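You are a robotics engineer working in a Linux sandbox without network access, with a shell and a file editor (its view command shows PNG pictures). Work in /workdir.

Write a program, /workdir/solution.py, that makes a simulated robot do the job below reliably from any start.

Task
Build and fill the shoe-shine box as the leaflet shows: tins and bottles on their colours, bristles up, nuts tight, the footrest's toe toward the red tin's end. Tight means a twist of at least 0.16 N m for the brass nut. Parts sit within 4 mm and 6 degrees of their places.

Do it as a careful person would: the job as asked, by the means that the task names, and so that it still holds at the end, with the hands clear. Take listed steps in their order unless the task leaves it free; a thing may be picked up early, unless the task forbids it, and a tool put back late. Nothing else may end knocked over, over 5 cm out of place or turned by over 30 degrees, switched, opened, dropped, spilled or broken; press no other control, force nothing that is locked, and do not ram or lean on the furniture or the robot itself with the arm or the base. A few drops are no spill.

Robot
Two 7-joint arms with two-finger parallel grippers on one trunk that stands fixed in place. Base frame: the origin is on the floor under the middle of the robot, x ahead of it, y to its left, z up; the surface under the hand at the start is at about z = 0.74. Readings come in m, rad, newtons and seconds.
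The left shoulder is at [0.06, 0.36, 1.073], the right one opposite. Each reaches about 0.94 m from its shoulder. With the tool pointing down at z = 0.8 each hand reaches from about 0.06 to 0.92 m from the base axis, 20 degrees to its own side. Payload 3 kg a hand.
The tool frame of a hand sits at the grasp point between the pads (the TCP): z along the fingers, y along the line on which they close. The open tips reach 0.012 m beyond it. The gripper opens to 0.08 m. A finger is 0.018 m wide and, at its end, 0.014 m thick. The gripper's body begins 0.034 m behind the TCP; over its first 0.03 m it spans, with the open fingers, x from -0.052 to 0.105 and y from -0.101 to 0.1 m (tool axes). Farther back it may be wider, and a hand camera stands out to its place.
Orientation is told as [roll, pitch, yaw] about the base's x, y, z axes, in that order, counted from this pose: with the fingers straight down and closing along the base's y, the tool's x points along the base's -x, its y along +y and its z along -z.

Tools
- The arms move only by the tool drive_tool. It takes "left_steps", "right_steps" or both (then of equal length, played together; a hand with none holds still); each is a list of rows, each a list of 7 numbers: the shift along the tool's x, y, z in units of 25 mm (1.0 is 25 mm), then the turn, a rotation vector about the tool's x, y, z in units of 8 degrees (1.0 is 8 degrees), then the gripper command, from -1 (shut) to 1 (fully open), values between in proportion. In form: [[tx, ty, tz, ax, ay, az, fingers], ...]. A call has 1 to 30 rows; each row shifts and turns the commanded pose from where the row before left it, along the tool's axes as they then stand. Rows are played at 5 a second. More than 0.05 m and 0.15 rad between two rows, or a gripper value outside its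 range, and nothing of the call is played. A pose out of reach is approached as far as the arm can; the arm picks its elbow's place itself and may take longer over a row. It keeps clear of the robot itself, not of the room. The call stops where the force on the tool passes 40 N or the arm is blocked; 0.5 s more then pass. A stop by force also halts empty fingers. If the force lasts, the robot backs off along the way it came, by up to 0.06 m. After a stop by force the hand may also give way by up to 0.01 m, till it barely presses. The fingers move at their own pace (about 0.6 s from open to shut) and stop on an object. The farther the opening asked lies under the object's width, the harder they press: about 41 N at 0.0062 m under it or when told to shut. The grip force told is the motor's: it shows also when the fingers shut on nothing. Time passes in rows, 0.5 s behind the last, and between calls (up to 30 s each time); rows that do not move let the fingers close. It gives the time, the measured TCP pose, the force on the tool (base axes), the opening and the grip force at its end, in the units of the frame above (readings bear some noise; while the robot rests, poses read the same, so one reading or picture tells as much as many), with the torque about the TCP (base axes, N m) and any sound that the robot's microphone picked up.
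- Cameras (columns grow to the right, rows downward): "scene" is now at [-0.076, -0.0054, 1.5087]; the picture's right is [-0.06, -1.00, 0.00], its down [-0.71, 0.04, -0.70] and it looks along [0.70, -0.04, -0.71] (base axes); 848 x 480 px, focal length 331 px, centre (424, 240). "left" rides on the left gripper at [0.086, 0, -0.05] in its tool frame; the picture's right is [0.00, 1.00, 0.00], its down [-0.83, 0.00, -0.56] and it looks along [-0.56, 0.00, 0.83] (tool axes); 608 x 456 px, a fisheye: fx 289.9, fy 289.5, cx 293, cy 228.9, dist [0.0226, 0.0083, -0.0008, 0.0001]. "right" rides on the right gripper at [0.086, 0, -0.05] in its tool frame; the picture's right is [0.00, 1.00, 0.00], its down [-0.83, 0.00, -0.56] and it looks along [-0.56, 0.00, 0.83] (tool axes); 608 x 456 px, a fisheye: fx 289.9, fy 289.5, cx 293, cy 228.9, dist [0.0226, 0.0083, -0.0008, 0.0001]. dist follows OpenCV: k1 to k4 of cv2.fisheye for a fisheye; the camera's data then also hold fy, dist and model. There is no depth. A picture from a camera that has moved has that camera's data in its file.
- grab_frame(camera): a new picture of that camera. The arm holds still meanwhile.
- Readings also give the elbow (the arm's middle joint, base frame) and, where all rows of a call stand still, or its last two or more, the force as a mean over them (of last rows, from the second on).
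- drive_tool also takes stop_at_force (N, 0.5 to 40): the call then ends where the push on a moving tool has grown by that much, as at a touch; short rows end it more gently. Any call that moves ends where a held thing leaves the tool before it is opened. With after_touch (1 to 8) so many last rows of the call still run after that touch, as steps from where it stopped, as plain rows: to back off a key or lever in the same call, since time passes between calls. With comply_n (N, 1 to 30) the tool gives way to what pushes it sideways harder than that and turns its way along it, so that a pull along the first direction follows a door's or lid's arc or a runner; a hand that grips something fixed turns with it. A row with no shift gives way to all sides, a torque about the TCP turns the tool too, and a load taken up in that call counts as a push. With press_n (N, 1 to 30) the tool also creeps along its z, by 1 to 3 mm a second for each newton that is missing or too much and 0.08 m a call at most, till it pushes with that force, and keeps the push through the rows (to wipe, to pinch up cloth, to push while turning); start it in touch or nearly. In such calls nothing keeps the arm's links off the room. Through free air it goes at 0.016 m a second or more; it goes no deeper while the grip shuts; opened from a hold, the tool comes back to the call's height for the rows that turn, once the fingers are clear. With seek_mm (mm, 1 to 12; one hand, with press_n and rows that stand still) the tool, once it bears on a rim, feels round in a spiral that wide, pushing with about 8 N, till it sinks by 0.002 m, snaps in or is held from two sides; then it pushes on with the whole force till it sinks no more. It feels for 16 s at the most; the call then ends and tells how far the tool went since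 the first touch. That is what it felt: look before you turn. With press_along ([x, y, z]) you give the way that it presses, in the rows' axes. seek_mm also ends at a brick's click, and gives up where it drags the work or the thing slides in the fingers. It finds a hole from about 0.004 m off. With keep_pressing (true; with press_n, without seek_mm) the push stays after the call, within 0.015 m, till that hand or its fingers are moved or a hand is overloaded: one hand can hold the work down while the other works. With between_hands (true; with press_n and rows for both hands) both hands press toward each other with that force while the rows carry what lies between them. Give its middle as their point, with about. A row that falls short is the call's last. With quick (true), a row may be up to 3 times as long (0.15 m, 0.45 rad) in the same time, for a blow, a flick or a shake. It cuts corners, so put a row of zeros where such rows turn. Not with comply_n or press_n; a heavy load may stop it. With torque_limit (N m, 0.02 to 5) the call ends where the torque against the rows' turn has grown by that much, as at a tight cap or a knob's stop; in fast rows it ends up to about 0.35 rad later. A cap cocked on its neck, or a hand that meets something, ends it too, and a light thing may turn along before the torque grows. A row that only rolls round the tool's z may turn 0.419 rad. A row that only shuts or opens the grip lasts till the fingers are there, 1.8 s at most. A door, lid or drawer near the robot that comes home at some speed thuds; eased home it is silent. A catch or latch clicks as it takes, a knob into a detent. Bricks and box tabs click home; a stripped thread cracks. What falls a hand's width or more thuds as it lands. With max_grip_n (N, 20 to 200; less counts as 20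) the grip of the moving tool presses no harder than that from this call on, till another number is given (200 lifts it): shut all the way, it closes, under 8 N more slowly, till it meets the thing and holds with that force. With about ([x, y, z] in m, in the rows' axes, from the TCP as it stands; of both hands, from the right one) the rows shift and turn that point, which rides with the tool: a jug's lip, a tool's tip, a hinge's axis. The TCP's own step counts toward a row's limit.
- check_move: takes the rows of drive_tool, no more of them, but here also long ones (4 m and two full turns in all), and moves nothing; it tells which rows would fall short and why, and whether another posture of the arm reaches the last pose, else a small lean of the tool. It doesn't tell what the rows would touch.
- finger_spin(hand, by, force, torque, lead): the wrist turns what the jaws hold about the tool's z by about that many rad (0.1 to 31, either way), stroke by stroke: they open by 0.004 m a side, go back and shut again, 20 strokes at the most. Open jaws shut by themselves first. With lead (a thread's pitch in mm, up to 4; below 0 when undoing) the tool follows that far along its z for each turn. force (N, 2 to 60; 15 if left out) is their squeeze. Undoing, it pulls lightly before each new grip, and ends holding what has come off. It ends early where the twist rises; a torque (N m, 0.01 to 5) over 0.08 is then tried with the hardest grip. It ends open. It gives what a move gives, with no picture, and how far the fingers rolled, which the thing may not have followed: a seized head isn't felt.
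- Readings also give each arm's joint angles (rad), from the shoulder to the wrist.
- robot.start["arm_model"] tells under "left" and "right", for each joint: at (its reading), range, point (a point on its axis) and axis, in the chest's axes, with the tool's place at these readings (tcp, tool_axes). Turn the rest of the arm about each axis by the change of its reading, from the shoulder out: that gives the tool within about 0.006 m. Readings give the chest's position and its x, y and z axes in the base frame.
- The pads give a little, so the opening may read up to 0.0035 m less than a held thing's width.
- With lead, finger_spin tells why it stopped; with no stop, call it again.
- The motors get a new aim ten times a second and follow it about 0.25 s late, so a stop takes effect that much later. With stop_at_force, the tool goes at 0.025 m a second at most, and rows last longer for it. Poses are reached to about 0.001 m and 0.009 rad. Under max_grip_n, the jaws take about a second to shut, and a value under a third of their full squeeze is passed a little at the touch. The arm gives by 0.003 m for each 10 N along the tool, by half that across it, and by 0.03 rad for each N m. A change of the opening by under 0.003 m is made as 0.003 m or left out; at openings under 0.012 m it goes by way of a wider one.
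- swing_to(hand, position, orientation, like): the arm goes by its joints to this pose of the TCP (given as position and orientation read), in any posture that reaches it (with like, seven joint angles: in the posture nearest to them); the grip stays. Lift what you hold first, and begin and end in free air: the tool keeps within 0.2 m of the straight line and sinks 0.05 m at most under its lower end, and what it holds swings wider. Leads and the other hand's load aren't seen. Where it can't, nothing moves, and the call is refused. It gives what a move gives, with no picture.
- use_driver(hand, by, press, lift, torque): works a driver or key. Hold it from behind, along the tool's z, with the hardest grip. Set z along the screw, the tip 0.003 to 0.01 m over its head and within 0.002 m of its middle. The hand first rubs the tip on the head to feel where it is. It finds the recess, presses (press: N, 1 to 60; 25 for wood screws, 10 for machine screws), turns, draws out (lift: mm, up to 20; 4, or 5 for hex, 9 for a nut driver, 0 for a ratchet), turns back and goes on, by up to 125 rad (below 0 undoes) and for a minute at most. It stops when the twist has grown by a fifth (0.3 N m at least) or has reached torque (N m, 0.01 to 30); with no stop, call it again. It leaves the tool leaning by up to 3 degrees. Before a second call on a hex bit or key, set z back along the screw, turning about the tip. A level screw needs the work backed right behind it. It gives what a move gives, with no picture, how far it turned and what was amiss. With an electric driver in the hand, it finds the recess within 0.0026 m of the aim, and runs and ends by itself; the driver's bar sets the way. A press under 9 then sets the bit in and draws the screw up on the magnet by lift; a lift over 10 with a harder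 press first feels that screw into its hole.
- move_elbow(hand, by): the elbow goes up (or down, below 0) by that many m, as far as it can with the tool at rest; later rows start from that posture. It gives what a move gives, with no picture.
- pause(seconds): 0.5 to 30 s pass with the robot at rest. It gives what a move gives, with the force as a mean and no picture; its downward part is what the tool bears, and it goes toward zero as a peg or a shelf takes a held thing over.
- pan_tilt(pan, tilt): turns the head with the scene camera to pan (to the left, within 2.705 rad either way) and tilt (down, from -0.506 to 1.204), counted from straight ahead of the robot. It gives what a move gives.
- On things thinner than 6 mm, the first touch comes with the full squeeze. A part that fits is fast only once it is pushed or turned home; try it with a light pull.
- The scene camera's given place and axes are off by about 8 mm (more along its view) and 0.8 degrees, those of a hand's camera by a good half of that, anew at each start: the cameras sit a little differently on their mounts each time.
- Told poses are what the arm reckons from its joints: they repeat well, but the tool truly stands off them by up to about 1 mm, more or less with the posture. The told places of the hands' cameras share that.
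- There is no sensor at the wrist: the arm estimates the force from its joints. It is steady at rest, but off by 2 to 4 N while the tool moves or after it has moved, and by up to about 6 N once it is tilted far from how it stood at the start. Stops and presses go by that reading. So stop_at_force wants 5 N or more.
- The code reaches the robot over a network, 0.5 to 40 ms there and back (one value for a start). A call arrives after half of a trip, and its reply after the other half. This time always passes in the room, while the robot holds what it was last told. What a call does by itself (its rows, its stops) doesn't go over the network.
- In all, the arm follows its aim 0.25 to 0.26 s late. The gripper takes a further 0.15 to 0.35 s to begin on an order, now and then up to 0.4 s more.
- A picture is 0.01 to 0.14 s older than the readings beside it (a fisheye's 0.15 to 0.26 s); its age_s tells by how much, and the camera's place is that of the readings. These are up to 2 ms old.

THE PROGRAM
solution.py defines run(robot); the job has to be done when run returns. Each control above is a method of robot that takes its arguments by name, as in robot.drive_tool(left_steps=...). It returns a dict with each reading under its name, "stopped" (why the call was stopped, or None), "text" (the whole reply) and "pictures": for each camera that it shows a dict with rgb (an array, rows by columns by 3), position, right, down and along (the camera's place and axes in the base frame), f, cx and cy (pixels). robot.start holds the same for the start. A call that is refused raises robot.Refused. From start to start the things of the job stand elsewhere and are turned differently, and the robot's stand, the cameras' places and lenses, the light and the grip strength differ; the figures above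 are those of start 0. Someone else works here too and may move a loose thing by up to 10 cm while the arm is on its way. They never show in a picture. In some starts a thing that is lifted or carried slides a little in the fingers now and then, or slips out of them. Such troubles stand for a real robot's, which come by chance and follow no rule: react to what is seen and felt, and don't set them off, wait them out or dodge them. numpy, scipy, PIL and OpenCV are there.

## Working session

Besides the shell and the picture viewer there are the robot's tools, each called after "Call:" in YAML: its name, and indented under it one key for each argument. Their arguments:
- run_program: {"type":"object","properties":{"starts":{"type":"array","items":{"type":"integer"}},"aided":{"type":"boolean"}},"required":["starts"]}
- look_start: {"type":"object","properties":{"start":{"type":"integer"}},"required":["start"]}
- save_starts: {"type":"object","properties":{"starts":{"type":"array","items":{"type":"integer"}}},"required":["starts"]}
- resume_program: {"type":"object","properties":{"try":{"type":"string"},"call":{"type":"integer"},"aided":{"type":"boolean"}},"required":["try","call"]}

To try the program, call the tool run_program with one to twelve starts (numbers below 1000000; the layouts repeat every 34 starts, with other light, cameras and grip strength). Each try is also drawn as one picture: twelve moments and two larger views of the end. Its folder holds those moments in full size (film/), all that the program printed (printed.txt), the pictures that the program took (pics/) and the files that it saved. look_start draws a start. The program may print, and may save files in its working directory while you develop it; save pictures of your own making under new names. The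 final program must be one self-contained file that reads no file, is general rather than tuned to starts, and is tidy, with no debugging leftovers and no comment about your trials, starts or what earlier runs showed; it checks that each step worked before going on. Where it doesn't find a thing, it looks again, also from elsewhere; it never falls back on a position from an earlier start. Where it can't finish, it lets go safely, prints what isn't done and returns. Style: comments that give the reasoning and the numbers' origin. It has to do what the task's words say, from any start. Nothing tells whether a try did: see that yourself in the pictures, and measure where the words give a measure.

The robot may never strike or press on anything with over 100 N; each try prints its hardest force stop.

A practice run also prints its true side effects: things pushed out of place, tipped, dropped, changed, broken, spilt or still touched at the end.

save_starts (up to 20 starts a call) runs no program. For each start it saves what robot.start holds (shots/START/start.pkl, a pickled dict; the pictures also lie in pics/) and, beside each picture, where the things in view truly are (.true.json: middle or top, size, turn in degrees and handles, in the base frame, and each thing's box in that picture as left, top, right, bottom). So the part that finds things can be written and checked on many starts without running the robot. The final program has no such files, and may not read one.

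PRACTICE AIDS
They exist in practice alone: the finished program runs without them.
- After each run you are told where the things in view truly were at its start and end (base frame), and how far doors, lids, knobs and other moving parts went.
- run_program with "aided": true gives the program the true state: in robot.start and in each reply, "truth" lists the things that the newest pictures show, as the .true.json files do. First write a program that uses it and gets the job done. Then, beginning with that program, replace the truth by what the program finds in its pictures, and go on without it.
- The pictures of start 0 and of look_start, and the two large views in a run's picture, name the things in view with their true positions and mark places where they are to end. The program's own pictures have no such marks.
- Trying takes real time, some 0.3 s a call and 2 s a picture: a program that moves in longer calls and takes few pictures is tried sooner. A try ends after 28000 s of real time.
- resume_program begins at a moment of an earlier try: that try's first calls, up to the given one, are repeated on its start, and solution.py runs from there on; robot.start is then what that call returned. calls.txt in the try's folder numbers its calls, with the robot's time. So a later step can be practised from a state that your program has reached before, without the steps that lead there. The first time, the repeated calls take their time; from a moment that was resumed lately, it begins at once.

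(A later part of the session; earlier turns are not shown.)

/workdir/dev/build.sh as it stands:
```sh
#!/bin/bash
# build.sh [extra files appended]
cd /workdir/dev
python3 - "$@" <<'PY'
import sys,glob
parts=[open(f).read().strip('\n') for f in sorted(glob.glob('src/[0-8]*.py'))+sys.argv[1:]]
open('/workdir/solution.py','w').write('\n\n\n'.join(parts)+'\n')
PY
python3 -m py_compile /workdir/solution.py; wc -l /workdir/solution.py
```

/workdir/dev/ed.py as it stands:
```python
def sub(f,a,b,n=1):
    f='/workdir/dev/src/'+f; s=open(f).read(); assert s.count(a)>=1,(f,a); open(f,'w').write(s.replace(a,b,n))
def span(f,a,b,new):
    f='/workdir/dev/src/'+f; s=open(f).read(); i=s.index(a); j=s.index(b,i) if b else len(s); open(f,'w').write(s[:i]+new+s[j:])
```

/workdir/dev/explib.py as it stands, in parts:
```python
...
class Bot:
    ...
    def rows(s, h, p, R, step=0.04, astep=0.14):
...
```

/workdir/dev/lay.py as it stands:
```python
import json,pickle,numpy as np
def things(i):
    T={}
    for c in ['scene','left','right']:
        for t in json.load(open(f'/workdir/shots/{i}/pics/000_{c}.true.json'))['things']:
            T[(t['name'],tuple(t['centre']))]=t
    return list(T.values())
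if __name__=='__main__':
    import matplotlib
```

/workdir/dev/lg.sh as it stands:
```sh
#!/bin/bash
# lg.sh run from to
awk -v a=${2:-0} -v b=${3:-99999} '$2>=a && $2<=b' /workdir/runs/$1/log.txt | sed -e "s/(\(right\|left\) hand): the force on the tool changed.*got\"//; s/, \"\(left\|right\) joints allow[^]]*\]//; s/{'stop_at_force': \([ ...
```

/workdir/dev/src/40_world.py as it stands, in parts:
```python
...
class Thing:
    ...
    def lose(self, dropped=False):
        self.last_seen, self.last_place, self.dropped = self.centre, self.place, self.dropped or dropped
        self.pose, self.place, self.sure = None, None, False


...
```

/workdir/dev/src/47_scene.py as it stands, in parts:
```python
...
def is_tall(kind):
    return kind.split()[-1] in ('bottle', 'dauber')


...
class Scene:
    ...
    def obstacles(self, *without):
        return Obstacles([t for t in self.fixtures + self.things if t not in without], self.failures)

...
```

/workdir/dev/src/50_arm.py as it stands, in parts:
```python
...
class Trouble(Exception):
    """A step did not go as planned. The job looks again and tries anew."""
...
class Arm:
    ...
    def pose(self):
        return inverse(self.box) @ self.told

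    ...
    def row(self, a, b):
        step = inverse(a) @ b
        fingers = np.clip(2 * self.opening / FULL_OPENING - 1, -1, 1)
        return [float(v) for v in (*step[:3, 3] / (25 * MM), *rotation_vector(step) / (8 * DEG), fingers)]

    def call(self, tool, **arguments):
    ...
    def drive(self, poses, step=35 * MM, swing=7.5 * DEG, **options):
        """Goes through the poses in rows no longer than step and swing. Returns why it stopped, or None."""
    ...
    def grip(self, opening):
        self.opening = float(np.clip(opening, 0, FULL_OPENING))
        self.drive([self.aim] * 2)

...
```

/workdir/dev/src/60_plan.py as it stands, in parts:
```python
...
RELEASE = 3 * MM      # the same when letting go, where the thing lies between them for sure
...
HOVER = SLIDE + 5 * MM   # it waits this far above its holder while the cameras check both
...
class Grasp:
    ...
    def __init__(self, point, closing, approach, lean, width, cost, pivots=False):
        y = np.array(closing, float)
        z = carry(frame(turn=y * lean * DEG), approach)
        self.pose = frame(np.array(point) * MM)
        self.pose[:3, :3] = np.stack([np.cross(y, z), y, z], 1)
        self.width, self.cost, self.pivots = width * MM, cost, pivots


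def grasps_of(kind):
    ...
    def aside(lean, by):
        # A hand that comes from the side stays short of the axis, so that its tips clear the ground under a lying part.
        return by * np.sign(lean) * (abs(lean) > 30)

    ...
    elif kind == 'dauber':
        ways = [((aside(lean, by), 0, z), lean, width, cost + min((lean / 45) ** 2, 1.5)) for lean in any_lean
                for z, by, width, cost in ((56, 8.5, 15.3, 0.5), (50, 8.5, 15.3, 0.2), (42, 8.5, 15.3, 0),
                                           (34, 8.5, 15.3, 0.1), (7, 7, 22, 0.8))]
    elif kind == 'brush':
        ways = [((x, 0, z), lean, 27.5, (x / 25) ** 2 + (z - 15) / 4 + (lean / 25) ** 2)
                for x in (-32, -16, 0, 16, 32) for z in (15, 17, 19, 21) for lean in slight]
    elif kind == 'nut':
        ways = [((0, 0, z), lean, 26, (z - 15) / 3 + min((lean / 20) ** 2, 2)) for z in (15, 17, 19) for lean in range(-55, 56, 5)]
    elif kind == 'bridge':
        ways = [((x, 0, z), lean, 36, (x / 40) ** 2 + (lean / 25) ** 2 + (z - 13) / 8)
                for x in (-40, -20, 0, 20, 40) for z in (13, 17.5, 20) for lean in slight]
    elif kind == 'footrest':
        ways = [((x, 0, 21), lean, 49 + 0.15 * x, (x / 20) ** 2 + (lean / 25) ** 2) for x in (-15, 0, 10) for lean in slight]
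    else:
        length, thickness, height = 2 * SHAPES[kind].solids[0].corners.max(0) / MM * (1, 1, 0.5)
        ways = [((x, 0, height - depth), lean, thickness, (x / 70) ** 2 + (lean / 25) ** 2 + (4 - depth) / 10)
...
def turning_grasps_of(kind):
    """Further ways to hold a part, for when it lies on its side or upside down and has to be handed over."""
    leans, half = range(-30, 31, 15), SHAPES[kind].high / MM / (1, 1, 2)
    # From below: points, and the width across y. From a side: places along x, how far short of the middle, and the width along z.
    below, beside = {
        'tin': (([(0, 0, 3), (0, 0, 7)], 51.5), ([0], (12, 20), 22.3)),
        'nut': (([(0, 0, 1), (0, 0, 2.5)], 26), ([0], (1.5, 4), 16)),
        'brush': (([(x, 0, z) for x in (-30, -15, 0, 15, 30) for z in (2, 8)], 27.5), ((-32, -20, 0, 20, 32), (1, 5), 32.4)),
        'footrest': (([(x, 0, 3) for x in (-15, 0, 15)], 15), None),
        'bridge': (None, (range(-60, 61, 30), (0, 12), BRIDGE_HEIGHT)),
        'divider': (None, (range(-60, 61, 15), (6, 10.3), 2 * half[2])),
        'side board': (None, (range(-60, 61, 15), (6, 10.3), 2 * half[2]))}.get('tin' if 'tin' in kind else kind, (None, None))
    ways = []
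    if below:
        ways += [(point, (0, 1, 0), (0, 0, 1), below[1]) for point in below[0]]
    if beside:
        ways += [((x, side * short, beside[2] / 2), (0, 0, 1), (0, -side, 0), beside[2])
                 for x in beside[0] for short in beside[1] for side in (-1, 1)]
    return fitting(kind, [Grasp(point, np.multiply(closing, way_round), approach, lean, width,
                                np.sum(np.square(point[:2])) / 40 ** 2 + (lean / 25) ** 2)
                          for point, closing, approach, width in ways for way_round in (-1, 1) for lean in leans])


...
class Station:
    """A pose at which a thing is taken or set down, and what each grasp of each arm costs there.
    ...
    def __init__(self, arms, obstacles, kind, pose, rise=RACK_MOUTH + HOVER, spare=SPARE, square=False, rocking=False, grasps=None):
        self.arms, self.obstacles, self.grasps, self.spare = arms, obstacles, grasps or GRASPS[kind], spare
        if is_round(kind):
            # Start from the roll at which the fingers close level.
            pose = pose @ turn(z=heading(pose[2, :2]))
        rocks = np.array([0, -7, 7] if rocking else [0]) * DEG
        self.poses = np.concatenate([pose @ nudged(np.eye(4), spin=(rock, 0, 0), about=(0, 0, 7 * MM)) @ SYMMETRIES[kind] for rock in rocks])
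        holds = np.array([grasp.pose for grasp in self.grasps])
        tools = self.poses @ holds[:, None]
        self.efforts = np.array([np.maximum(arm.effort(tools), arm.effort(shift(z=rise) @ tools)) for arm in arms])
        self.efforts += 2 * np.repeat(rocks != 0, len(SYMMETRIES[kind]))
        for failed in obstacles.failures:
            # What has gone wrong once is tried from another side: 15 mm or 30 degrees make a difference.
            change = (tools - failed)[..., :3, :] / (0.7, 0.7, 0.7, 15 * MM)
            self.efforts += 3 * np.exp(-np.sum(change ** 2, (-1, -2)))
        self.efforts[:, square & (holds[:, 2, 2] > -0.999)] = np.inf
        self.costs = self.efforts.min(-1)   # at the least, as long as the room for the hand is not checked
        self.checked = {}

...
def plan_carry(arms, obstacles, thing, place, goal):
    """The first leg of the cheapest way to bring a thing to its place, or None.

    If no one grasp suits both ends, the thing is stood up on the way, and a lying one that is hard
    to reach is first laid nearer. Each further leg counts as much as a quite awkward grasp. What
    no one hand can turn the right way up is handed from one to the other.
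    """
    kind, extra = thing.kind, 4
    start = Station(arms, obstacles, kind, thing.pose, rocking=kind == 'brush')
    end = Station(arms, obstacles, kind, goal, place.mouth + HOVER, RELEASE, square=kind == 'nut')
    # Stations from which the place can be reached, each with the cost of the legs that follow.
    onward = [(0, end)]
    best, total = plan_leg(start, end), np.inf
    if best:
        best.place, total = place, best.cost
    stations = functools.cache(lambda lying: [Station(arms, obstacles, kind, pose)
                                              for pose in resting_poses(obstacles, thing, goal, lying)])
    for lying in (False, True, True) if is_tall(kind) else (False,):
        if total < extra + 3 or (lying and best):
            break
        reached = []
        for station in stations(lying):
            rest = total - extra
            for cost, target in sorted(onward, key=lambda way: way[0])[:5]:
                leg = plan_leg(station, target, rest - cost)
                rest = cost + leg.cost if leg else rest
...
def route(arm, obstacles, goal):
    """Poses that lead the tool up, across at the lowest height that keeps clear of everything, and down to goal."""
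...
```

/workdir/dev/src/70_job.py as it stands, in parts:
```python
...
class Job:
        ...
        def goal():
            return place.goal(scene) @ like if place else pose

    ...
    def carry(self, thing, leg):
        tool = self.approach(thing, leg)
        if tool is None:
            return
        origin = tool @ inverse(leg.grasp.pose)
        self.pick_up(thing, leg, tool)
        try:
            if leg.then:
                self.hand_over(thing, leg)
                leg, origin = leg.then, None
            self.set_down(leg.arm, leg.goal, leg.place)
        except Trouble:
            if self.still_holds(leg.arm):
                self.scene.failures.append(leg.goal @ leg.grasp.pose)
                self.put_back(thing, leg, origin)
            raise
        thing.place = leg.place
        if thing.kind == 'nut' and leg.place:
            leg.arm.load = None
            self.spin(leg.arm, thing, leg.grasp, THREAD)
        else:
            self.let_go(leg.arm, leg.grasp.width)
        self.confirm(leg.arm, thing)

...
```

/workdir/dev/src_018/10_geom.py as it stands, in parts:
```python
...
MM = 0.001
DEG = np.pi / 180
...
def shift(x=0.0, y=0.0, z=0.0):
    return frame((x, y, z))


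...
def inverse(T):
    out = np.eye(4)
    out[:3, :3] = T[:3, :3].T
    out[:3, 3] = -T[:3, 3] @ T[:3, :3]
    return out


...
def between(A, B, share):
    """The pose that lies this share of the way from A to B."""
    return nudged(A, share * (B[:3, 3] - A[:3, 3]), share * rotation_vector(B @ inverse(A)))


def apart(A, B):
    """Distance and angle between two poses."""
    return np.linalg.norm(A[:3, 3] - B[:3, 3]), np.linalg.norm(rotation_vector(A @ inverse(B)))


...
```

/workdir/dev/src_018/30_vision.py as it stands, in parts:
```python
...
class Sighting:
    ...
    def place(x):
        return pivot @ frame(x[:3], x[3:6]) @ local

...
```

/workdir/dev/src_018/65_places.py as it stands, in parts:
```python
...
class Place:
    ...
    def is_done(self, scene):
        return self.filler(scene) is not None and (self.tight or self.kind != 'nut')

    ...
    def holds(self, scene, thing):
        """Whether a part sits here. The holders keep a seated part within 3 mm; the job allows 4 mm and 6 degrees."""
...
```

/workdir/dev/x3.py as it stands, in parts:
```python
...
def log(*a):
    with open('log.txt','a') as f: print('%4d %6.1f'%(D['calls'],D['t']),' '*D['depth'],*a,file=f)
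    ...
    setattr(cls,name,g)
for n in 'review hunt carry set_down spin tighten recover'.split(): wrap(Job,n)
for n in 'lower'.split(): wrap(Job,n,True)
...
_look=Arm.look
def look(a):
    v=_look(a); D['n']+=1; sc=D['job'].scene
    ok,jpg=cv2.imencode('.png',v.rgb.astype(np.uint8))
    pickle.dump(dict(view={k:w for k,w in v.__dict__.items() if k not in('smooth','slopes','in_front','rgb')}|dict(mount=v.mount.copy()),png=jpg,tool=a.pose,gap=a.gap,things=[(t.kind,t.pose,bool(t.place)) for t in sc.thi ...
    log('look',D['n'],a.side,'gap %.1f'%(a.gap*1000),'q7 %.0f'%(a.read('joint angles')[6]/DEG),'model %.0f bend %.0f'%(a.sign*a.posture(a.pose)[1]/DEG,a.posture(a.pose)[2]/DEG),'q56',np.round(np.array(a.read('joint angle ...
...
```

```bash
cd /workdir/dev; export OMP_NUM_THREADS=1 OPENBLAS_NUM_THREADS=1; cat > /tmp/e2.py <<'EOF'
import sys; sys.path.insert(0,'/workdir/dev')
from ed import *
P='60_plan.py'
sub(P,"""        ways = [((0, 0, z), lean, 26, (z - 15) / 3""","""        ways = [((aside(lean, 5), 0, z), lean, 26, (z - 15) / 3""")
sub(P,"""        'nut': (([(0, 0, 1), (0, 0, 2.5)], 26), ([0], (1.5, 4), 16)),""","""        'nut': (([(0, 0, 1), (0, 0, 2.5)], 26), None),""")
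sub(P,"""((-32, -20, 0, 20, 32), (1, 5), 32.4)),""","""((-32, 32), (1, 5), 32.4)),""")
sub(P,"""        ways += [((x, side * short, beside[2] / 2), (0, 0, 1), (0, -side, 0), beside[2])
                 for x in beside[0] for short in beside[1] for side in (-1, 1)]""","""        ways += [((x, short, beside[2] / 2), (0, 0, 1), (0, -1, 0), beside[2]) for x in beside[0] for short in beside[1]]""")
EOF
python3 /tmp/e2.py
sed -i "s/^STANCES=.*/STANCES={'nut':[(90,0),(90,0),(90,0)],'brush':[(90,0),(90,0)],'side board':[(90,0)]}/" t42.py
timeout 500 python3 t42.py 0 5 > /tmp/o1.txt 2>&1 & timeout 500 python3 t42.py 7 13 > /tmp/o2.txt 2>&1; wait; cat /tmp/o1.txt /tmp/o2.txt | cut -c1-260
```

```text
0 brush 90 [  65. -394.  -14.] 12s r c0.0 g[0, 0, 47] z[0.0, 0.0, -1.0] via[ -55. -280.  -14.] t0 | 6s r c8.4 g[32, 5, 16] z[-0.3, -1.0, 0.0] via[-104.  -11.  145.] t45 | THEN l c0.0 g[-32, 0, 21] z[0.2, 0.0, -1.0] place
0 brush 90 [  22. -409.  -14.] 6s r c8.5 g[32, 5, 16] z[-0.3, -1.0, 0.0] via[-104.  -11.  145.] t45 | THEN l c0.0 g[-32, 0, 21] z[0.2, 0.0, -1.0] place
0 side board 90 [-94. 287. -14.] 2s l c3.9 g[-15, 10, 21] z[0.0, -1.0, 0.0] via[-116.   16.  136.] t28 | THEN r c0.0 g[-45, 0, 38] z[0.0, 0.0, -1.0] place
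0 nut 90 [-171. -223.  -14.] NONE!!! 21s
0 nut 90 [-120. -198.  -14.] NONE!!! 41s
0 nut 90 [-168. -198.  -14.] NONE!!! 23s
5 brush 90 [  69. -365.  -14.] 5s r c7.8 g[32, 5, 16] z[-0.3, -1.0, 0.0] via[-99.  -5. 142.] t23 | THEN l c0.0 g[-32, 0, 21] z[0.2, 0.0, -1.0] place
5 brush 90 [  48. -419.  -14.] 5s r c7.5 g[-32, 5, 16] z[0.3, -1.0, 0.0] via[-107.  -11.  147.] t52 | THEN l c0.0 g[-32, 0, 21] z[0.2, 0.0, -1.0] place
5 side board 90 [-368.  256.  -26.] 2s r c3.7 g[-15, 10, 21] z[0.0, -1.0, 0.0] via[-90.  -4. 128.] t28 | THEN l c0.0 g[45, 0, 38] z[0.0, 0.0, -1.0] place
5 nut 90 [-124. -364.  -14.] NONE!!! 38s
5 nut 90 [-172. -387.  -14.] NONE!!! 43s
5 nut 90 [-236. -360.  -26.] NONE!!! 19s
7 brush 90 [  63. -380.  -14.] 4s r c8.1 g[32, 5, 16] z[-0.3, -1.0, 0.0] via[-99.  -5. 142.] t23 | THEN l c0.0 g[-32, 0, 21] z[0.2, 0.0, -1.0] place
7 brush 90 [  64. -348.  -14.] 4s r c8.2 g[32, 5, 16] z[-0.3, -1.0, 0.0] via[-99.  -5. 142.] t23 | THEN l c0.0 g[-32, 0, 21] z[0.2, 0.0, -1.0] place
7 side board 90 [-66. 331. -14.] NONE!!! 9s
7 nut 90 [-148. -313.  -14.] NONE!!! 40s
7 nut 90 [-181. -314.  -14.] NONE!!! 29s
7 nut 90 [-164. -255.  -14.] NONE!!! 41s
13 brush 90 [ 151. -507.  -26.] 5s r c7.4 g[-32, 5, 16] z[0.3, -1.0, 0.0] via[-107.  -11.  147.] t52 | THEN l c0.0 g[-32, 0, 21] z[0.2, 0.0, -1.0] place
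13 brush 90 [  88. -392.  -14.] 5s r c7.7 g[32, 5, 16] z[-0.3, -1.0, 0.0] via[-99.  -5. 142.] t23 | THEN l c0.0 g[-32, 0, 21] z[0.2, 0.0, -1.0] place
13 side board 90 [-72. 341. -14.] 2s l c3.9 g[15, 10, 21] z[0.0, -1.0, 0.0] via[-101.   27.  140.] t66 | THEN r c0.0 g[-45, 0, 38] z[0.0, 0.0, -1.0] place
13 nut 90 [-107. -354.  -14.] NONE!!! 44s
13 nut 90 [-176. -367.  -14.] NONE!!! 50s
13 nut 90 [-142. -393.  -14.] NONE!!! 39s
```

```bash
cd /workdir/dev; export OMP_NUM_THREADS=1 OPENBLAS_NUM_THREADS=1; cat > /tmp/e3.py <<'EOF'
import sys; sys.path.insert(0,'/workdir/dev')
from ed import *
P='60_plan.py'
sub(P,"""    end = Station(arms, obstacles, kind, goal, place.mouth + HOVER, RELEASE, square=kind == 'nut')
""","""    # A nut is run down in the grip that brought it, unless it lay on its side and so is held aslant.
    end = Station(arms, obstacles, kind, goal, place.mouth + HOVER, RELEASE, square=kind == 'nut' and abs(thing.pose[2, 2]) > 0.5)
""")
sub(P,"""        self.width, self.cost, self.pivots = width * MM, cost, pivots
""","""        self.width, self.cost, self.pivots = width * MM, cost, pivots
        self.is_square = z[2] < -0.999
""")
sub(P,"""        self.efforts[:, square & (holds[:, 2, 2] > -0.999)] = np.inf""","""        self.efforts[:, [square and not grasp.is_square for grasp in self.grasps]] = np.inf""")
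sub('70_job.py',"if thing.kind == 'nut' and leg.place:","if thing.kind == 'nut' and leg.place and leg.grasp.is_square:")
EOF
python3 /tmp/e3.py
sed -i "s/^STANCES=.*/STANCES={'nut':[(90,0),(90,0),(90,0),(90,0),(90,0)]}/" t42.py
timeout 500 python3 t42.py 0 5 > /tmp/o1.txt 2>&1 & timeout 500 python3 t42.py 7 13 > /tmp/o2.txt 2>&1; wait; cat /tmp/o1.txt /tmp/o2.txt | cut -c1-260
```

```text
0 nut 90 [-166. -230.  -14.] 0s r c5.3 g[-5, 0, 17] z[0.7, 0.0, -0.7] place
0 nut 90 [-167. -242.  -14.] NONE!!! 43s
0 nut 90 [-131. -198.  -14.] NONE!!! 50s
0 nut 90 [-241. -233.  -26.] 0s l c5.5 g[-5, 0, 15] z[0.8, 0.0, -0.6] place
0 nut 90 [-157. -194.  -14.] 0s r c5.6 g[-5, 0, 17] z[0.7, 0.0, -0.7] place
5 nut 90 [-187. -419.  -14.] NONE!!! 38s
5 nut 90 [-112. -371.  -14.] NONE!!! 21s
5 nut 90 [-146. -381.  -14.] NONE!!! 40s
5 nut 90 [-151. -354.  -14.] 0s r c5.3 g[-5, 0, 17] z[0.7, 0.0, -0.7] place
5 nut 90 [-228. -370.  -26.] NONE!!! 21s
7 nut 90 [-145. -307.  -14.] NONE!!! 38s
7 nut 90 [-143. -275.  -14.] NONE!!! 35s
7 nut 90 [-163. -301.  -14.] 0s r c5.2 g[-5, 0, 15] z[0.8, 0.0, -0.6] place
7 nut 90 [-141. -344.  -14.] NONE!!! 35s
7 nut 90 [-124. -356.  -14.] NONE!!! 34s
13 nut 90 [-110. -492.  -26.] NONE!!! 43s
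13 nut 90 [-109. -399.  -14.] 6s r c8.6 g[-5, 0, 17] z[0.6, 0.0, -0.8] place
13 nut 90 [-148. -387.  -14.] NONE!!! 41s
13 nut 90 [-172. -378.  -14.] NONE!!! 41s
13 nut 90 [-189. -455.  -26.] NONE!!! 22s
```

```bash
cd /workdir/dev; export OMP_NUM_THREADS=1 OPENBLAS_NUM_THREADS=1; cat > /tmp/e4.py <<'EOF'
import sys; sys.path.insert(0,'/workdir/dev')
from ed import *
P='60_plan.py'
sub(P,"""        ways = [((aside(lean, 5), 0, z), lean, 26, (z - 15) / 3 + min((lean / 20) ** 2, 2)) for z in (15, 17, 19) for lean in range(-55, 56, 5)]
""","""        ways = [((aside(lean, 5), 0, z), lean, 26, abs(z - 15) / 3 + min((lean / 20) ** 2, 2))
                for lean in range(-120, 121, 5) for z in ((15, 17, 19) if abs(lean) < 60 else (12,))]
""")
sub(P,"""    kind, extra = thing.kind, 4
""","""    kind, extra = thing.kind, 4
    on_its_side = abs(thing.pose[2, 2]) < 0.5
""")
sub(P,"square=kind == 'nut' and abs(thing.pose[2, 2]) > 0.5)","square=kind == 'nut' and not on_its_side)")
sub(P,"if is_tall(kind) else (False,):","if is_tall(kind) or (kind == 'nut' and on_its_side) else (False,):")
EOF
python3 /tmp/e4.py
timeout 400 python3 t42.py 0 5 > /tmp/o1.txt 2>&1 & timeout 400 python3 t42.py 7 13 > /tmp/o2.txt 2>&1; wait; cat /tmp/o1.txt /tmp/o2.txt | cut -c1-260
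```

```text
0 nut 90 [-166. -230.  -14.] 0s r c5.3 g[-5, 0, 17] z[0.7, 0.0, -0.7] place
0 nut 90 [-167. -242.  -14.] 10s r c3.3 g[5, 0, 12] z[-1.0, 0.0, 0.2] via[-167. -265.   -1.] t90 | 0s l c4.9 g[-5, 0, 15] z[0.8, 0.0, -0.6] place
0 nut 90 [-131. -198.  -14.] 11s l c3.2 g[5, 0, 12] z[-1.0, 0.0, -0.0] via[-167. -205.   -1.] t90 | 0s l c5.3 g[-5, 0, 15] z[0.8, 0.0, -0.6] place
0 nut 90 [-241. -233.  -26.] 0s l c5.5 g[-5, 0, 15] z[0.8, 0.0, -0.6] place
0 nut 90 [-157. -194.  -14.] 0s r c5.6 g[-5, 0, 17] z[0.7, 0.0, -0.7] place
5 nut 90 [-187. -419.  -14.] 10s r c7.2 g[-5, 0, 12] z[0.9, 0.0, -0.4] via[-129. -303.   -1.] t90 | 0s r c5.6 g[-5, 0, 17] z[0.7, 0.0, -0.7] place
5 nut 90 [-112. -371.  -14.] 10s r c4.2 g[-5, 0, 12] z[1.0, 0.0, -0.0] via[-122. -235.   -1.] t90 | 0s l c5.0 g[-5, 0, 15] z[0.8, 0.0, -0.6] place
5 nut 90 [-146. -381.  -14.] NONE!!! 49s
5 nut 90 [-151. -354.  -14.] 0s r c5.3 g[-5, 0, 17] z[0.7, 0.0, -0.7] place
5 nut 90 [-228. -370.  -26.] 11s r c3.5 g[5, 0, 12] z[-1.0, 0.0, 0.2] via[-167. -280.   -1.] t90 | 0s l c4.9 g[-5, 0, 15] z[0.8, 0.0, -0.6] place
7 nut 90 [-145. -307.  -14.] 9s r c3.3 g[5, 0, 12] z[-1.0, 0.0, 0.2] via[-167. -205.   -1.] t90 | 0s l c4.9 g[-5, 0, 15] z[0.8, 0.0, -0.6] place
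7 nut 90 [-143. -275.  -14.] 9s r c3.3 g[5, 0, 12] z[-1.0, 0.0, 0.2] via[-167. -220.   -1.] t90 | 0s l c4.9 g[-5, 0, 15] z[0.8, 0.0, -0.6] place
7 nut 90 [-163. -301.  -14.] 0s r c5.2 g[-5, 0, 15] z[0.8, 0.0, -0.6] place
7 nut 90 [-141. -344.  -14.] NONE!!! 47s
7 nut 90 [-124. -356.  -14.] 9s r c3.3 g[5, 0, 12] z[-1.0, 0.0, 0.2] via[-167. -220.   -1.] t90 | 0s l c4.9 g[-5, 0, 15] z[0.8, 0.0, -0.6] place
13 nut 90 [-110. -492.  -26.] 9s r c3.2 g[5, 0, 12] z[-1.0, 0.0, 0.1] via[-122. -280.   -1.] t90 | 0s l c5.0 g[-5, 0, 15] z[0.8, 0.0, -0.6] place
13 nut 90 [-109. -399.  -14.] 6s r c8.6 g[-5, 0, 17] z[0.6, 0.0, -0.8] place
13 nut 90 [-148. -387.  -14.] 8s r c3.2 g[5, 0, 12] z[-1.0, 0.0, 0.1] via[-122. -280.   -1.] t90 | 0s l c5.0 g[-5, 0, 15] z[0.8, 0.0, -0.6] place
13 nut 90 [-172. -378.  -14.] NONE!!! 58s
13 nut 90 [-189. -455.  -26.] NONE!!! 29s
```

```bash
cd /workdir/dev; export OMP_NUM_THREADS=1 OPENBLAS_NUM_THREADS=1
sed -i "s/^MAXT,MAXTROUBLE=.*/MAXT,MAXTROUBLE=4000,25/; s/for n in 'review hunt carry set_down spin tighten recover'/for n in 'review hunt carry set_down spin tighten recover hand_over put_back'/" x3.py
cat > x6.py <<'EOF'
# practice only: lets each chosen part fall once, early in its carry
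MAXT,MAXTROUBLE=6000,60
DROP={'red tin','brown tin','brush','blue bottle','divider','side board','end board','bridge','nut','footrest'}
_pick=Job.pick_up
def pick(j,th,leg,tool):
    _pick(j,th,leg,tool)
    if th.kind in DROP and leg.place:
        DROP.discard(th.kind); a=leg.arm
        rng=np.random.default_rng(int(abs(tool[0,3])*1e6))
        way=route(a,j.scene.obstacles(th),shift(z=leg.place.mouth+HOVER)@leg.goal@leg.grasp.pose)
        path=[a.aim]
        for g in way:
            d,an=apart(path[-1],g); n=max(1,int(np.ceil(max(d/.025,an/(7.5*DEG))))); path+=[between(path[-1],g,(k+1)/n) for k in range(n)]
        k=int(rng.integers(0,5)); path=[a.box@p for p in path[:k+7]]; rows=[]
        for i,(p,q) in enumerate(zip(path,path[1:])):
            a.opening=0 if i<k else leg.grasp.width+.012; rows.append(a.row(p,q))
        log('DROP',th.kind,k,len(rows))
        a.call('drive_tool',**{a.side+'_steps':rows}); a.told_aim=a.told
        a.drive([shift(z=.05)@a.aim]); a.grip(0)
        th.pose=inverse(a.box)@path[min(k+2,len(path)-1)]@a.hold; th.lose(dropped=True); a.load=None
        raise Trouble('dropped for practice')
Job.pick_up=pick
_undone=Job.undone
def undone(j):
    for step in j.scene.steps:
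        for p in step:
            if p.tries>5 and not p.is_done(j.scene) and p.kind not in('end board','bridge'):
                log('SKIP',p.kind); step.remove(p)
                for t in j.scene.lost: j.scene.things.remove(t)
    return _undone(j)
Job.undone=undone
EOF
./build.sh x3.py x6.py
(timeout 1500 python3 t21.py $(seq 0 33) > /tmp/plan_all.txt 2>&1 &)
```

```text
2487 /workdir/solution.py
```

Call:
run_program:
  starts: [1,44]
  aided: true

```text
start 1: the program crashed; ended at 214 s after 99 calls; force stops 0; side effects: shine tin red is still touched; picture: runs/019_start1/film.png
truly, at the start (base frame, m): side board middle [0.54, 0.26, 0.773], turned -90.0 degrees; end board middle [0.66, 0.215, 0.821], turned -90.0 degrees; side board middle [0.59, 0.26, 0.773], turned -90.0 degrees; end board middle [0.745, 0.315, 0.821], turned -90.0 degrees; pale divider middle [0.49, 0.26, 0.768], turned -90.0 degrees; small black polish tin middle [0.633, -0.233, 0.763], turned 93.0 degrees; small brown polish tin middle [0.587, -0.343, 0.763], turned -94.0 degrees; small red polish tin middle [0.554, -0.425, 0.763], turned 47.0 degrees; white lotion bottle middle [0.489, -0.224, 0.791], turned -162.0 degrees; blue lotion bottle middle [0.74, -0.305, 0.791], turned -90.0 degrees; round dauber middle [0.785, -0.444, 0.781], turned -113.0 degrees; buffing brush middle [0.74, -0.415, 0.768], turned -90.0 degrees; bridge board middle [0.495, -0.04, 0.769], turned -90.0 degrees; cast footrest middle [0.655, -0.381, 0.778], turned -90.0 degrees; brass nut middle [0.503, -0.346, 0.76], turned -131.0 degrees; brass nut middle [0.49, -0.44, 0.763], turned -90.0 degrees
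truly, at the end (base frame, m): side board middle [0.54, 0.26, 0.773], turned -90.0 degrees; end board middle [0.66, 0.215, 0.821], turned -90.0 degrees; side board middle [0.59, 0.26, 0.773], turned -90.0 degrees; end board middle [0.745, 0.315, 0.821], turned -90.0 degrees; pale divider middle [0.49, 0.26, 0.768], turned -90.0 degrees; small black polish tin middle [0.633, -0.233, 0.763], turned 93.0 degrees; small brown polish tin middle [0.587, -0.343, 0.763], turned -94.0 degrees; small red polish tin middle [0.619, -0.112, 0.801], turned 71.0 degrees; white lotion bottle middle [0.489, -0.224, 0.791], turned -162.0 degrees; blue lotion bottle middle [0.74, -0.305, 0.791], turned -90.0 degrees; round dauber middle [0.785, -0.444, 0.781], turned -113.0 degrees; buffing brush middle [0.74, -0.415, 0.768], turned -90.0 degrees; bridge board middle [0.495, -0.04, 0.769], turned -90.0 degrees; cast footrest middle [0.655, -0.381, 0.778], turned -90.0 degrees; brass nut middle [0.503, -0.346, 0.76], turned -131.0 degrees; brass nut middle [0.49, -0.44, 0.763], turned -90.0 degrees
Trying again: dropped for practice.
Traceback (most recent call last):
  File "solution.py", line 2451, in run
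    try: _run(robot)
         ~~~~^^^^^^^
  File "solution.py", line 2344, in run
    job.build()
    ~~~~~~~~~^^
  File "solution.py", line 2332, in build
    self.advance(places)
    ~~~~~~~~~~~~^^^^^^^^
  File "solution.py", line 2303, in advance
    self.carry(thing, leg)
    ~~~~~~~~~~^^^^^^^^^^^^
  File "solution.py", line 2375, in g
    try: r=f(self,*a,**k)
           ~^^^^^^^^^^^^^
  File "solution.py", line 2193, in carry
    self.set_down(leg.arm, leg.goal, leg.place)
    ~~~~~~~~~~~~~^^^^^^^^^^^^^^^^^^^^^^^^^^^^^^
  File "solution.py", line 2375, in g
    try: r=f(self,*a,**k)
           ~^^^^^^^^^^^^^
  File "solution.py", line 2169, in set_down
    self.check_hold(arm)
    ~~~~~~~~~~~~~~~^^^^^
  File "solution.py", line 2119, in check_hold
    views = self.looks(arm)
  File "solution.py", line 1991, in looks
    view = helper.look(arm)
TypeError: look() takes 1 positional argument but 2 were given

start 44: the program crashed; ended at 165 s after 77 calls; force stops 0; side effects: shine tin red is still touched; picture: runs/019_start44/film.png
truly, at the start (base frame, m): side board middle [0.64, 0.21, 0.773], turned -90.0 degrees; end board middle [0.76, 0.165, 0.821], turned -90.0 degrees; side board middle [0.69, 0.21, 0.773], turned -90.0 degrees; end board middle [0.845, 0.265, 0.821], turned -90.0 degrees; pale divider middle [0.59, 0.21, 0.768], turned -90.0 degrees; small black polish tin middle [0.832, -0.297, 0.763], turned -129.0 degrees; small brown polish tin middle [0.588, -0.368, 0.763], turned 4.0 degrees; small red polish tin middle [0.677, -0.408, 0.763], turned 77.0 degrees; white lotion bottle middle [0.937, -0.517, 0.754], turned -90.0 degrees; blue lotion bottle middle [0.656, -0.516, 0.791], turned -43.0 degrees; round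 dauber middle [0.886, -0.457, 0.781], turned -77.0 degrees; buffing brush middle [0.84, -0.465, 0.768], turned -90.0 degrees; bridge board middle [0.595, -0.09, 0.769], turned -90.0 degrees; cast footrest middle [0.755, -0.431, 0.778], turned -90.0 degrees; brass nut middle [0.717, -0.312, 0.76], turned -94.0 degrees; brass nut middle [0.59, -0.49, 0.763], turned -90.0 degrees
truly, at the end (base frame, m): side board middle [0.64, 0.21, 0.773], turned -90.0 degrees; end board middle [0.76, 0.165, 0.821], turned -90.0 degrees; side board middle [0.69, 0.21, 0.773], turned -90.0 degrees; end board middle [0.845, 0.265, 0.821], turned -90.0 degrees; pale divider middle [0.59, 0.21, 0.768], turned -90.0 degrees; small black polish tin middle [0.832, -0.297, 0.763], turned -129.0 degrees; small brown polish tin middle [0.588, -0.368, 0.763], turned 4.0 degrees; small red polish tin middle [0.717, -0.162, 0.8], turned 116.0 degrees; white lotion bottle middle [0.937, -0.517, 0.754], turned -90.0 degrees; blue lotion bottle middle [0.656, -0.516, 0.791], turned -43.0 degrees; round dauber middle [0.886, -0.457, 0.781], turned -77.0 degrees; buffing brush middle [0.84, -0.465, 0.768], turned -90.0 degrees; bridge board middle [0.595, -0.09, 0.769], turned -90.0 degrees; cast footrest middle [0.755, -0.431, 0.778], turned -90.0 degrees; brass nut middle [0.717, -0.312, 0.76], turned -94.0 degrees; brass nut middle [0.59, -0.49, 0.763], turned -90.0 degrees
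Trying again: dropped for practice.
Traceback (most recent call last):
  File "solution.py", line 2451, in run
    try: _run(robot)
         ~~~~^^^^^^^
  File "solution.py", line 2344, in run
    job.build()
    ~~~~~~~~~^^
  File "solution.py", line 2332, in build
    self.advance(places)
    ~~~~~~~~~~~~^^^^^^^^
  File "solution.py", line 2303, in advance
    self.carry(thing, leg)
    ~~~~~~~~~~^^^^^^^^^^^^
  File "solution.py", line 2375, in g
    try: r=f(self,*a,**k)
           ~^^^^^^^^^^^^^
  File "solution.py", line 2193, in carry
    self.set_down(leg.arm, leg.goal, leg.place)
    ~~~~~~~~~~~~~^^^^^^^^^^^^^^^^^^^^^^^^^^^^^^
  File "solution.py", line 2375, in g
    try: r=f(self,*a,**k)
           ~^^^^^^^^^^^^^
  File "solution.py", line 2169, in set_down
    self.check_hold(arm)
    ~~~~~~~~~~~~~~~^^^^^
  File "solution.py", line 2119, in check_hold
    views = self.looks(arm)
  File "solution.py", line 1991, in looks
    view = helper.look(arm)
TypeError: look() takes 1 positional argument but 2 were given
```

```bash
cd /workdir/dev; sed -i 's/^def look(a):/def look(a,*near):/; s/v=_look(a); /v=_look(a,*near); /' x3.py; ./build.sh x3.py x6.py; W=200 ./lg.sh 019_start1 110 | grep -v " look \| base \| side "; cat /tmp/plan_all.txt | cut -c1-330
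```

```text
2487 /workdir/solution.py
 51 115.2 refit red tin 0.49 d[0.1 0.1 0.1] a0.1 err[0.8 -0. 0.2] T0 Y47.0
 51 115.2 refit nut 0.75 d[-0.5 -0. -0. ] a0.0 err[0.3 -0.2 -2.4] T0 Y-90.0
 51 115.2 found red tin [-100.2 -385.1 -13.9] t0.2 y0.2 0.43 err[0.8 -0.2 0.2] T0 Y47.0
 51 115.2 search took 1 leaflet [187.2 72.5 -20.7] t0.2 y-1.3
 51 115.2 carry red tin right c0.9 g[0. 0. 21.] l-0 place
 54 122.6 refit red tin 0.38 d[-0.5 -0.4 -0. ] a0.1 err[0.3 -0.5 0.2] T0 Y47.0
 54 122.6 refit brown tin 0.53 d[-1. -0.9 -0. ] a0.1 err[-0.4 -0.8 0.2] T0 Y-94.0
 54 122.6 refit nut 0.47 d[-0.2 -0.1 0.2] a0.0 err[0.2 -0.3 -2.2] T0 Y-90.0
 54 122.6 refit nut 0.73 d[-0.6 -1.7 0. ] a0.0 err[-0.1 -1.9 0. ] T0 Y-131.0
 54 122.6 refit footrest 0.57 d[0.5 0.4 0.5] a0.6 err[0.9 -0.5 -1.3] T0 Y-90.0
 58 130.2 DROP red tin 4 10
 59 132.8 * drive_tool {} {'stopped': None, 'heard': 'thud'} [1.3, -2.1, -0.3] 0.0634
 61 135.5 TROUBLE carry dropped for practice
 61 135.5 recover
 65 140.4 hunt red tin 0.2700
 65 140.4 review [-93.2 -346.8 0. ] 0.1450 0.2700
 75 158.9 refit brown tin 0.59 d[0.9 1.5 0. ] a0.1 err[0.5 0.7 0.2] T0 Y-94.0
 75 158.9 refit nut 0.74 d[0.4 0.2 -0.2] a0.0 err[0.6 -0.1 -2.3] T0 Y-90.0
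 75 158.9 refit nut 0.70 d[0.6 2. 0. ] a0.0 err[0.5 0.1 0. ] T0 Y-131.0
 75 158.9 refit footrest 0.76 d[-0.6 -0.2 -0.3] a0.2 err[0.4 -0.6 -1.6] T0 Y-90.0
 75 158.9 found red tin [-97.6 -367.8 -14. ] t0.1 y-0.1 0.47 err[0.4 0.2 0.2] T0 Y49.0
 75 158.9 search took 2 leaflet [187.2 72.5 -20.7] t0.2 y-1.3
 75 158.9 carry red tin right c0.9 g[0. 0. 21.] l-0 place
 78 168.0 refit red tin 0.37 d[-0.7 -0.9 0. ] a0.2 err[-0.4 -0.7 0.2] T0 Y49.0
 78 168.0 review [-98.4 -368.7 -2.8] 0.1250 0.2100
 88 186.2 refit brown tin 0.60 d[-0.4 -0.6 0. ] a0.1 err[0.1 0.1 0.3] T0 Y-94.0
 88 186.2 refit red tin 0.48 d[0.6 0.9 0. ] a0.1 err[0.2 0.2 0.3] T0 Y49.0
 88 186.2 refit nut 0.78 d[-0.3 -0. 0.1] a0.0 err[0.3 -0.2 -2.2] T0 Y-90.0
 88 186.2 refit nut 0.73 d[-0.1 -0.1 0. ] a0.0 err[0.4 -0. 0. ] T0 Y-131.0
 88 186.2 refit footrest 0.81 d[0. -0.1 0. ] a0.1 err[0.4 -0.8 -1.5] T0 Y-90.0
 88 186.2 found red tin [-97.7 -367.9 -13.9] t0.2 y0.2 0.43 err[0.3 0.1 0.2] T0 Y49.0
 88 186.2 search took 1 leaflet [187.2 72.5 -20.7] t0.2 y-1.3
 88 186.2 carry red tin right c0.9 g[0. 0. 21.] l-0 place
 91 194.2 refit red tin 0.34 d[-0.9 -0.8 0. ] a0.1 err[-0.6 -0.8 0.2] T0 Y49.0
 91 194.2 refit brown tin 0.62 d[-0.5 -1. 0. ] a0.0 err[-0.5 -0.9 0.3] T0 Y-94.0
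 91 194.2 refit nut 0.56 d[0.1 -0.6 0.4] a0.0 err[0.3 -0.8 -1.9] T0 Y-90.0
 91 194.2 refit nut 0.68 d[-0.6 -2.2 0. ] a0.0 err[-0.2 -2.2 0. ] T0 Y-131.0
 91 194.2 refit footrest 0.58 d[-0.1 -0.2 0.3] a0.3 err[0.3 -1. -1.3] T0 Y-90.0
 95 201.7 set_down right [-36.6 -72.6 -0.8] t0.1 y64.8 P:red tin
 99 213.7 Traceback (most recent call last):
0 [ 0.655 -0.04 ] 50s max 31 dauber:r 3.3 t94 g[-7, 0, 7] l105 b32,20 via[-125. -368.] t94 | dauber:r 5.2 t94 g[-8, 0, 50] l45 b12,52
1 [ 0.655 -0.04 ] 6s max 1 
2 [0.755 0.01 ] 10s max 2 dauber:r 3.5 t93 g[-8, 0, 42] l45 b35,41 via[-130. -355.] t0 | side board:r 6.2 t0 g[-90, 0, 38] l30 b27,45 | nut:r 0.7 t0 g[0, 0, 15] l0 b23,25 via[-175. -130.] t0
3 [0.655 0.01 ] 12s max 6 white bottle:r 2.4 t90 g[-4, 0, 47] l100 b38,32 via[ -77. -235.] t90 | white bottle:l 4.7 t90 g[-4, 0, 74] l50 b8,28
4 [ 0.655 -0.14 ] 5s max 0 
5 [ 0.655 -0.04 ] 5s max 1 
6 [ 0.705 -0.14 ] 6s max 1 footrest:r 9.2 t57 g[-33, 0, 40] l40 b73,-4
7 [ 0.655 -0.09 ] 15s max 8 dauber:r 3.4 t94 g[8, 0, 34] l105 b40,41 via[ 100. -357.] t94 | dauber:r 3.4 t94 g[-8, 0, 42] l35 b31,56 | footrest:r 8.7 t58 g[-33, 0, 40] l40 b-4,87 via[   0. -340.] t0
8 [0.655 0.01 ] 7s max 1 brush:r 5.4 t0 g[32, 0, 21] l0 b35,45 | white bottle:r 4.7 t90 g[-4, 0, 74] l40 b44,43
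9 [ 0.655 -0.04 ] 15s max 6 red tin:r 1.0 t25 g[0, 0, 21] l0 b29,31 | white bottle:r 2.7 t90 g[-4, 0, 33] l95 b47,21 via[-107. -295.] t90 | white bottle:l 3.7 t90 g[-4, 0, 74] l40 b15,31
10 [ 0.755 -0.09 ] 22s max 10 brush:r 6.4 t0 g[32, 0, 21] l0 b62,55 | white bottle:r 7.3 t91 g[4, 0, 14] l120 b26,31 via[-153. -288.] t90 | white bottle:r 3.3 t90 g[-4, 0, 47] l45 b18,35 via[-130. -340.] t0 | end board:l 6.3 t0 g[-30, 0, 106] l40 b31,29 | nut:r 0.5 t0 g[0, 0, 15] l0 b22,27 via[-175.    5.] t0
11 [0.755 0.01 ] 10s max 3 side board:r 6.2 t0 g[-90, 0, 38] l30 b27,45 | nut:r 0.7 t0 g[0, 0, 15] l0 b22,33 via[-175.    5.] t0
12 [ 0.755 -0.14 ] 13s max 6 white bottle:r 3.8 t49 g[4, 0, 33] l80 b21,25 via[-108. -212.] t90 | white bottle:r 4.8 t90 g[-4, 0, 74] l40 b24,8
13 [0.655 0.01 ] 5s max 1 
14 [ 0.655 -0.09 ] 6s max 1 
15 [ 0.755 -0.14 ] 6s max 1 brush:r 10.0 t0 g[32, 0, 21] l30 b44,29 via[ -85. -265.] t0
16 [ 0.655 -0.14 ] 12s max 6 white bottle:r 2.6 t52 g[-4, 0, 47] l70 b24,21 via[ -18. -182.] t90 | white bottle:r 4.4 t90 g[-4, 0, 74] l45 b20,42 | footrest:r 7.6 t49 g[-33, 0, 40] l30 b5,7
17 [ 0.655 -0.09 ] 6s max 1 footrest:r 6.7 t45 g[-33, 0, 40] l30 b7,77
18 [ 0.755 -0.09 ] 11s max 5 white bottle:r 3.4 t49 g[-4, 0, 47] l80 b24,22 via[-123. -333.] t90 | white bottle:r 4.8 t90 g[-4, 0, 74] l40 b17,10 | end board:l 6.3 t0 g[-30, 0, 106] l40 b31,29 | nut:r 0.7 t0 g[0, 0, 15] l0 b22,27 via[-175.    5.] t0
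19 [0.705 0.01 ] 8s max 2 nut:r 0.7 t0 g[0, 0, 15] l0 b26,28 via[-175.    5.] t0
20 [0.755 0.01 ] 19s max 10 brush:r 6.2 t0 g[0, 0, 17] l10 b67,53 | dauber:r 5.9 t94 g[7, 0, 7] l120 b29,64 via[-132. -205.] t94 | dauber:l 7.8 t94 g[-8, 0, 50] l35 b-10,23 | side board:r 6.2 t0 g[-90, 0, 38] l30 b27,45 | nut:r 0.8 t0 g[0, 0, 15] l0 b20,25 via[-175. -130.] t0
21 [0.655 0.01 ] 11s max 6 white bottle:r 2.6 t90 g[4, 0, 33] l95 b44,26 via[ -86. -180.] t90 | white bottle:l 3.6 t90 g[-4, 0, 47] l40 b36,31
22 [0.755 0.01 ] 7s max 2 brush:r 3.0 t27 g[0, 0, 17] l0 b42,62 | white bottle:r 6.6 t91 g[-4, 0, 74] l45 b46,8 | side board:r 6.2 t0 g[-90, 0, 38] l30 b27,45 | nut:r 0.7 t0 g[0, 0, 15] l0 b31,33 via[-175.    5.] t0
23 [ 0.705 -0.04 ] 8s max 1 dauber:r 3.5 t93 g[-8, 0, 42] l45 b44,32 via[ -85. -355.] t0
24 [ 0.655 -0.09 ] 6s max 1 black tin:l 1.7 t24 g[0, 0, 23] l10 b26,48
25 [0.655 0.01 ] 6s max 1 white bottle:r 5.3 t90 g[-4, 0, 74] l45 b45,40
26 [ 0.755 -0.04 ] 6s max 2 side board:r 3.6 t0 g[-75, 0, 38] l20 b35,52 | nut:r 0.7 t0 g[0, 0, 15] l0 b21,30 via[-175.    5.] t0
27 [ 0.755 -0.09 ] 19s max 9 white bottle:r 5.6 t90 g[4, 0, 14] l115 b29,41 via[ -63. -212.] t90 | white bottle:r 1.5 t90 g[4, 0, 33] l90 b32,27 via[-108. -302.] t90 | white bottle:r 4.8 t90 g[-4, 0, 74] l40 b28,10 | end board:l 6.3 t0 g[-30, 0, 106] l40 b31,29 | nut:r 0.7 t0 g[0, 0, 15] l0 b23,27 via[-175.    5.] t0
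28 [ 0.755 -0.09 ] 7s max 1 brush:r 8.2 t0 g[-32, 0, 21] l0 b59,55 | end board:l 6.3 t0 g[-30, 0, 106] l40 b31,29 | nut:r 0.8 t0 g[0, 0, 15] l0 b20,27 via[-175.    5.] t0
29 [0.655 0.01 ] 5s max 1 
30 [ 0.655 -0.04 ] 17s max 10 dauber:r 3.2 t94 g[-7, 0, 7] l105 b33,31 via[-132. -220.] t94 | dauber:l 6.8 t94 g[-8, 0, 56] l35 b-2,10 | white bottle:r 4.4 t90 g[-4, 0, 74] l45 b46,40
31 [ 0.755 -0.04 ] 5s max 1 side board:r 3.6 t0 g[-75, 0, 38] l20 b35,52 | nut:r 0.7 t0 g[0, 0, 15] l0 b23,30 via[-175.    5.] t0
32 [ 0.755 -0.09 ] 8s max 2 end board:l 6.3 t0 g[-30, 0, 106] l40 b31,29 | nut:r 0.7 t0 g[0, 0, 15] l0 b21,27 via[-175.    5.] t0
33 [ 0.755 -0.09 ] 11s max 5 white bottle:r 5.8 t90 g[4, 0, 14] l115 b29,36 via[-153. -167.] t90 | white bottle:r 5.3 t90 g[-4, 0, 74] l40 b11,10 | end board:l 6.3 t0 g[-30, 0, 106] l40 b31,29 | nut:r 0.6 t0 g[0, 0, 15] l0 b22,27 via[-175.    5.] t0
```

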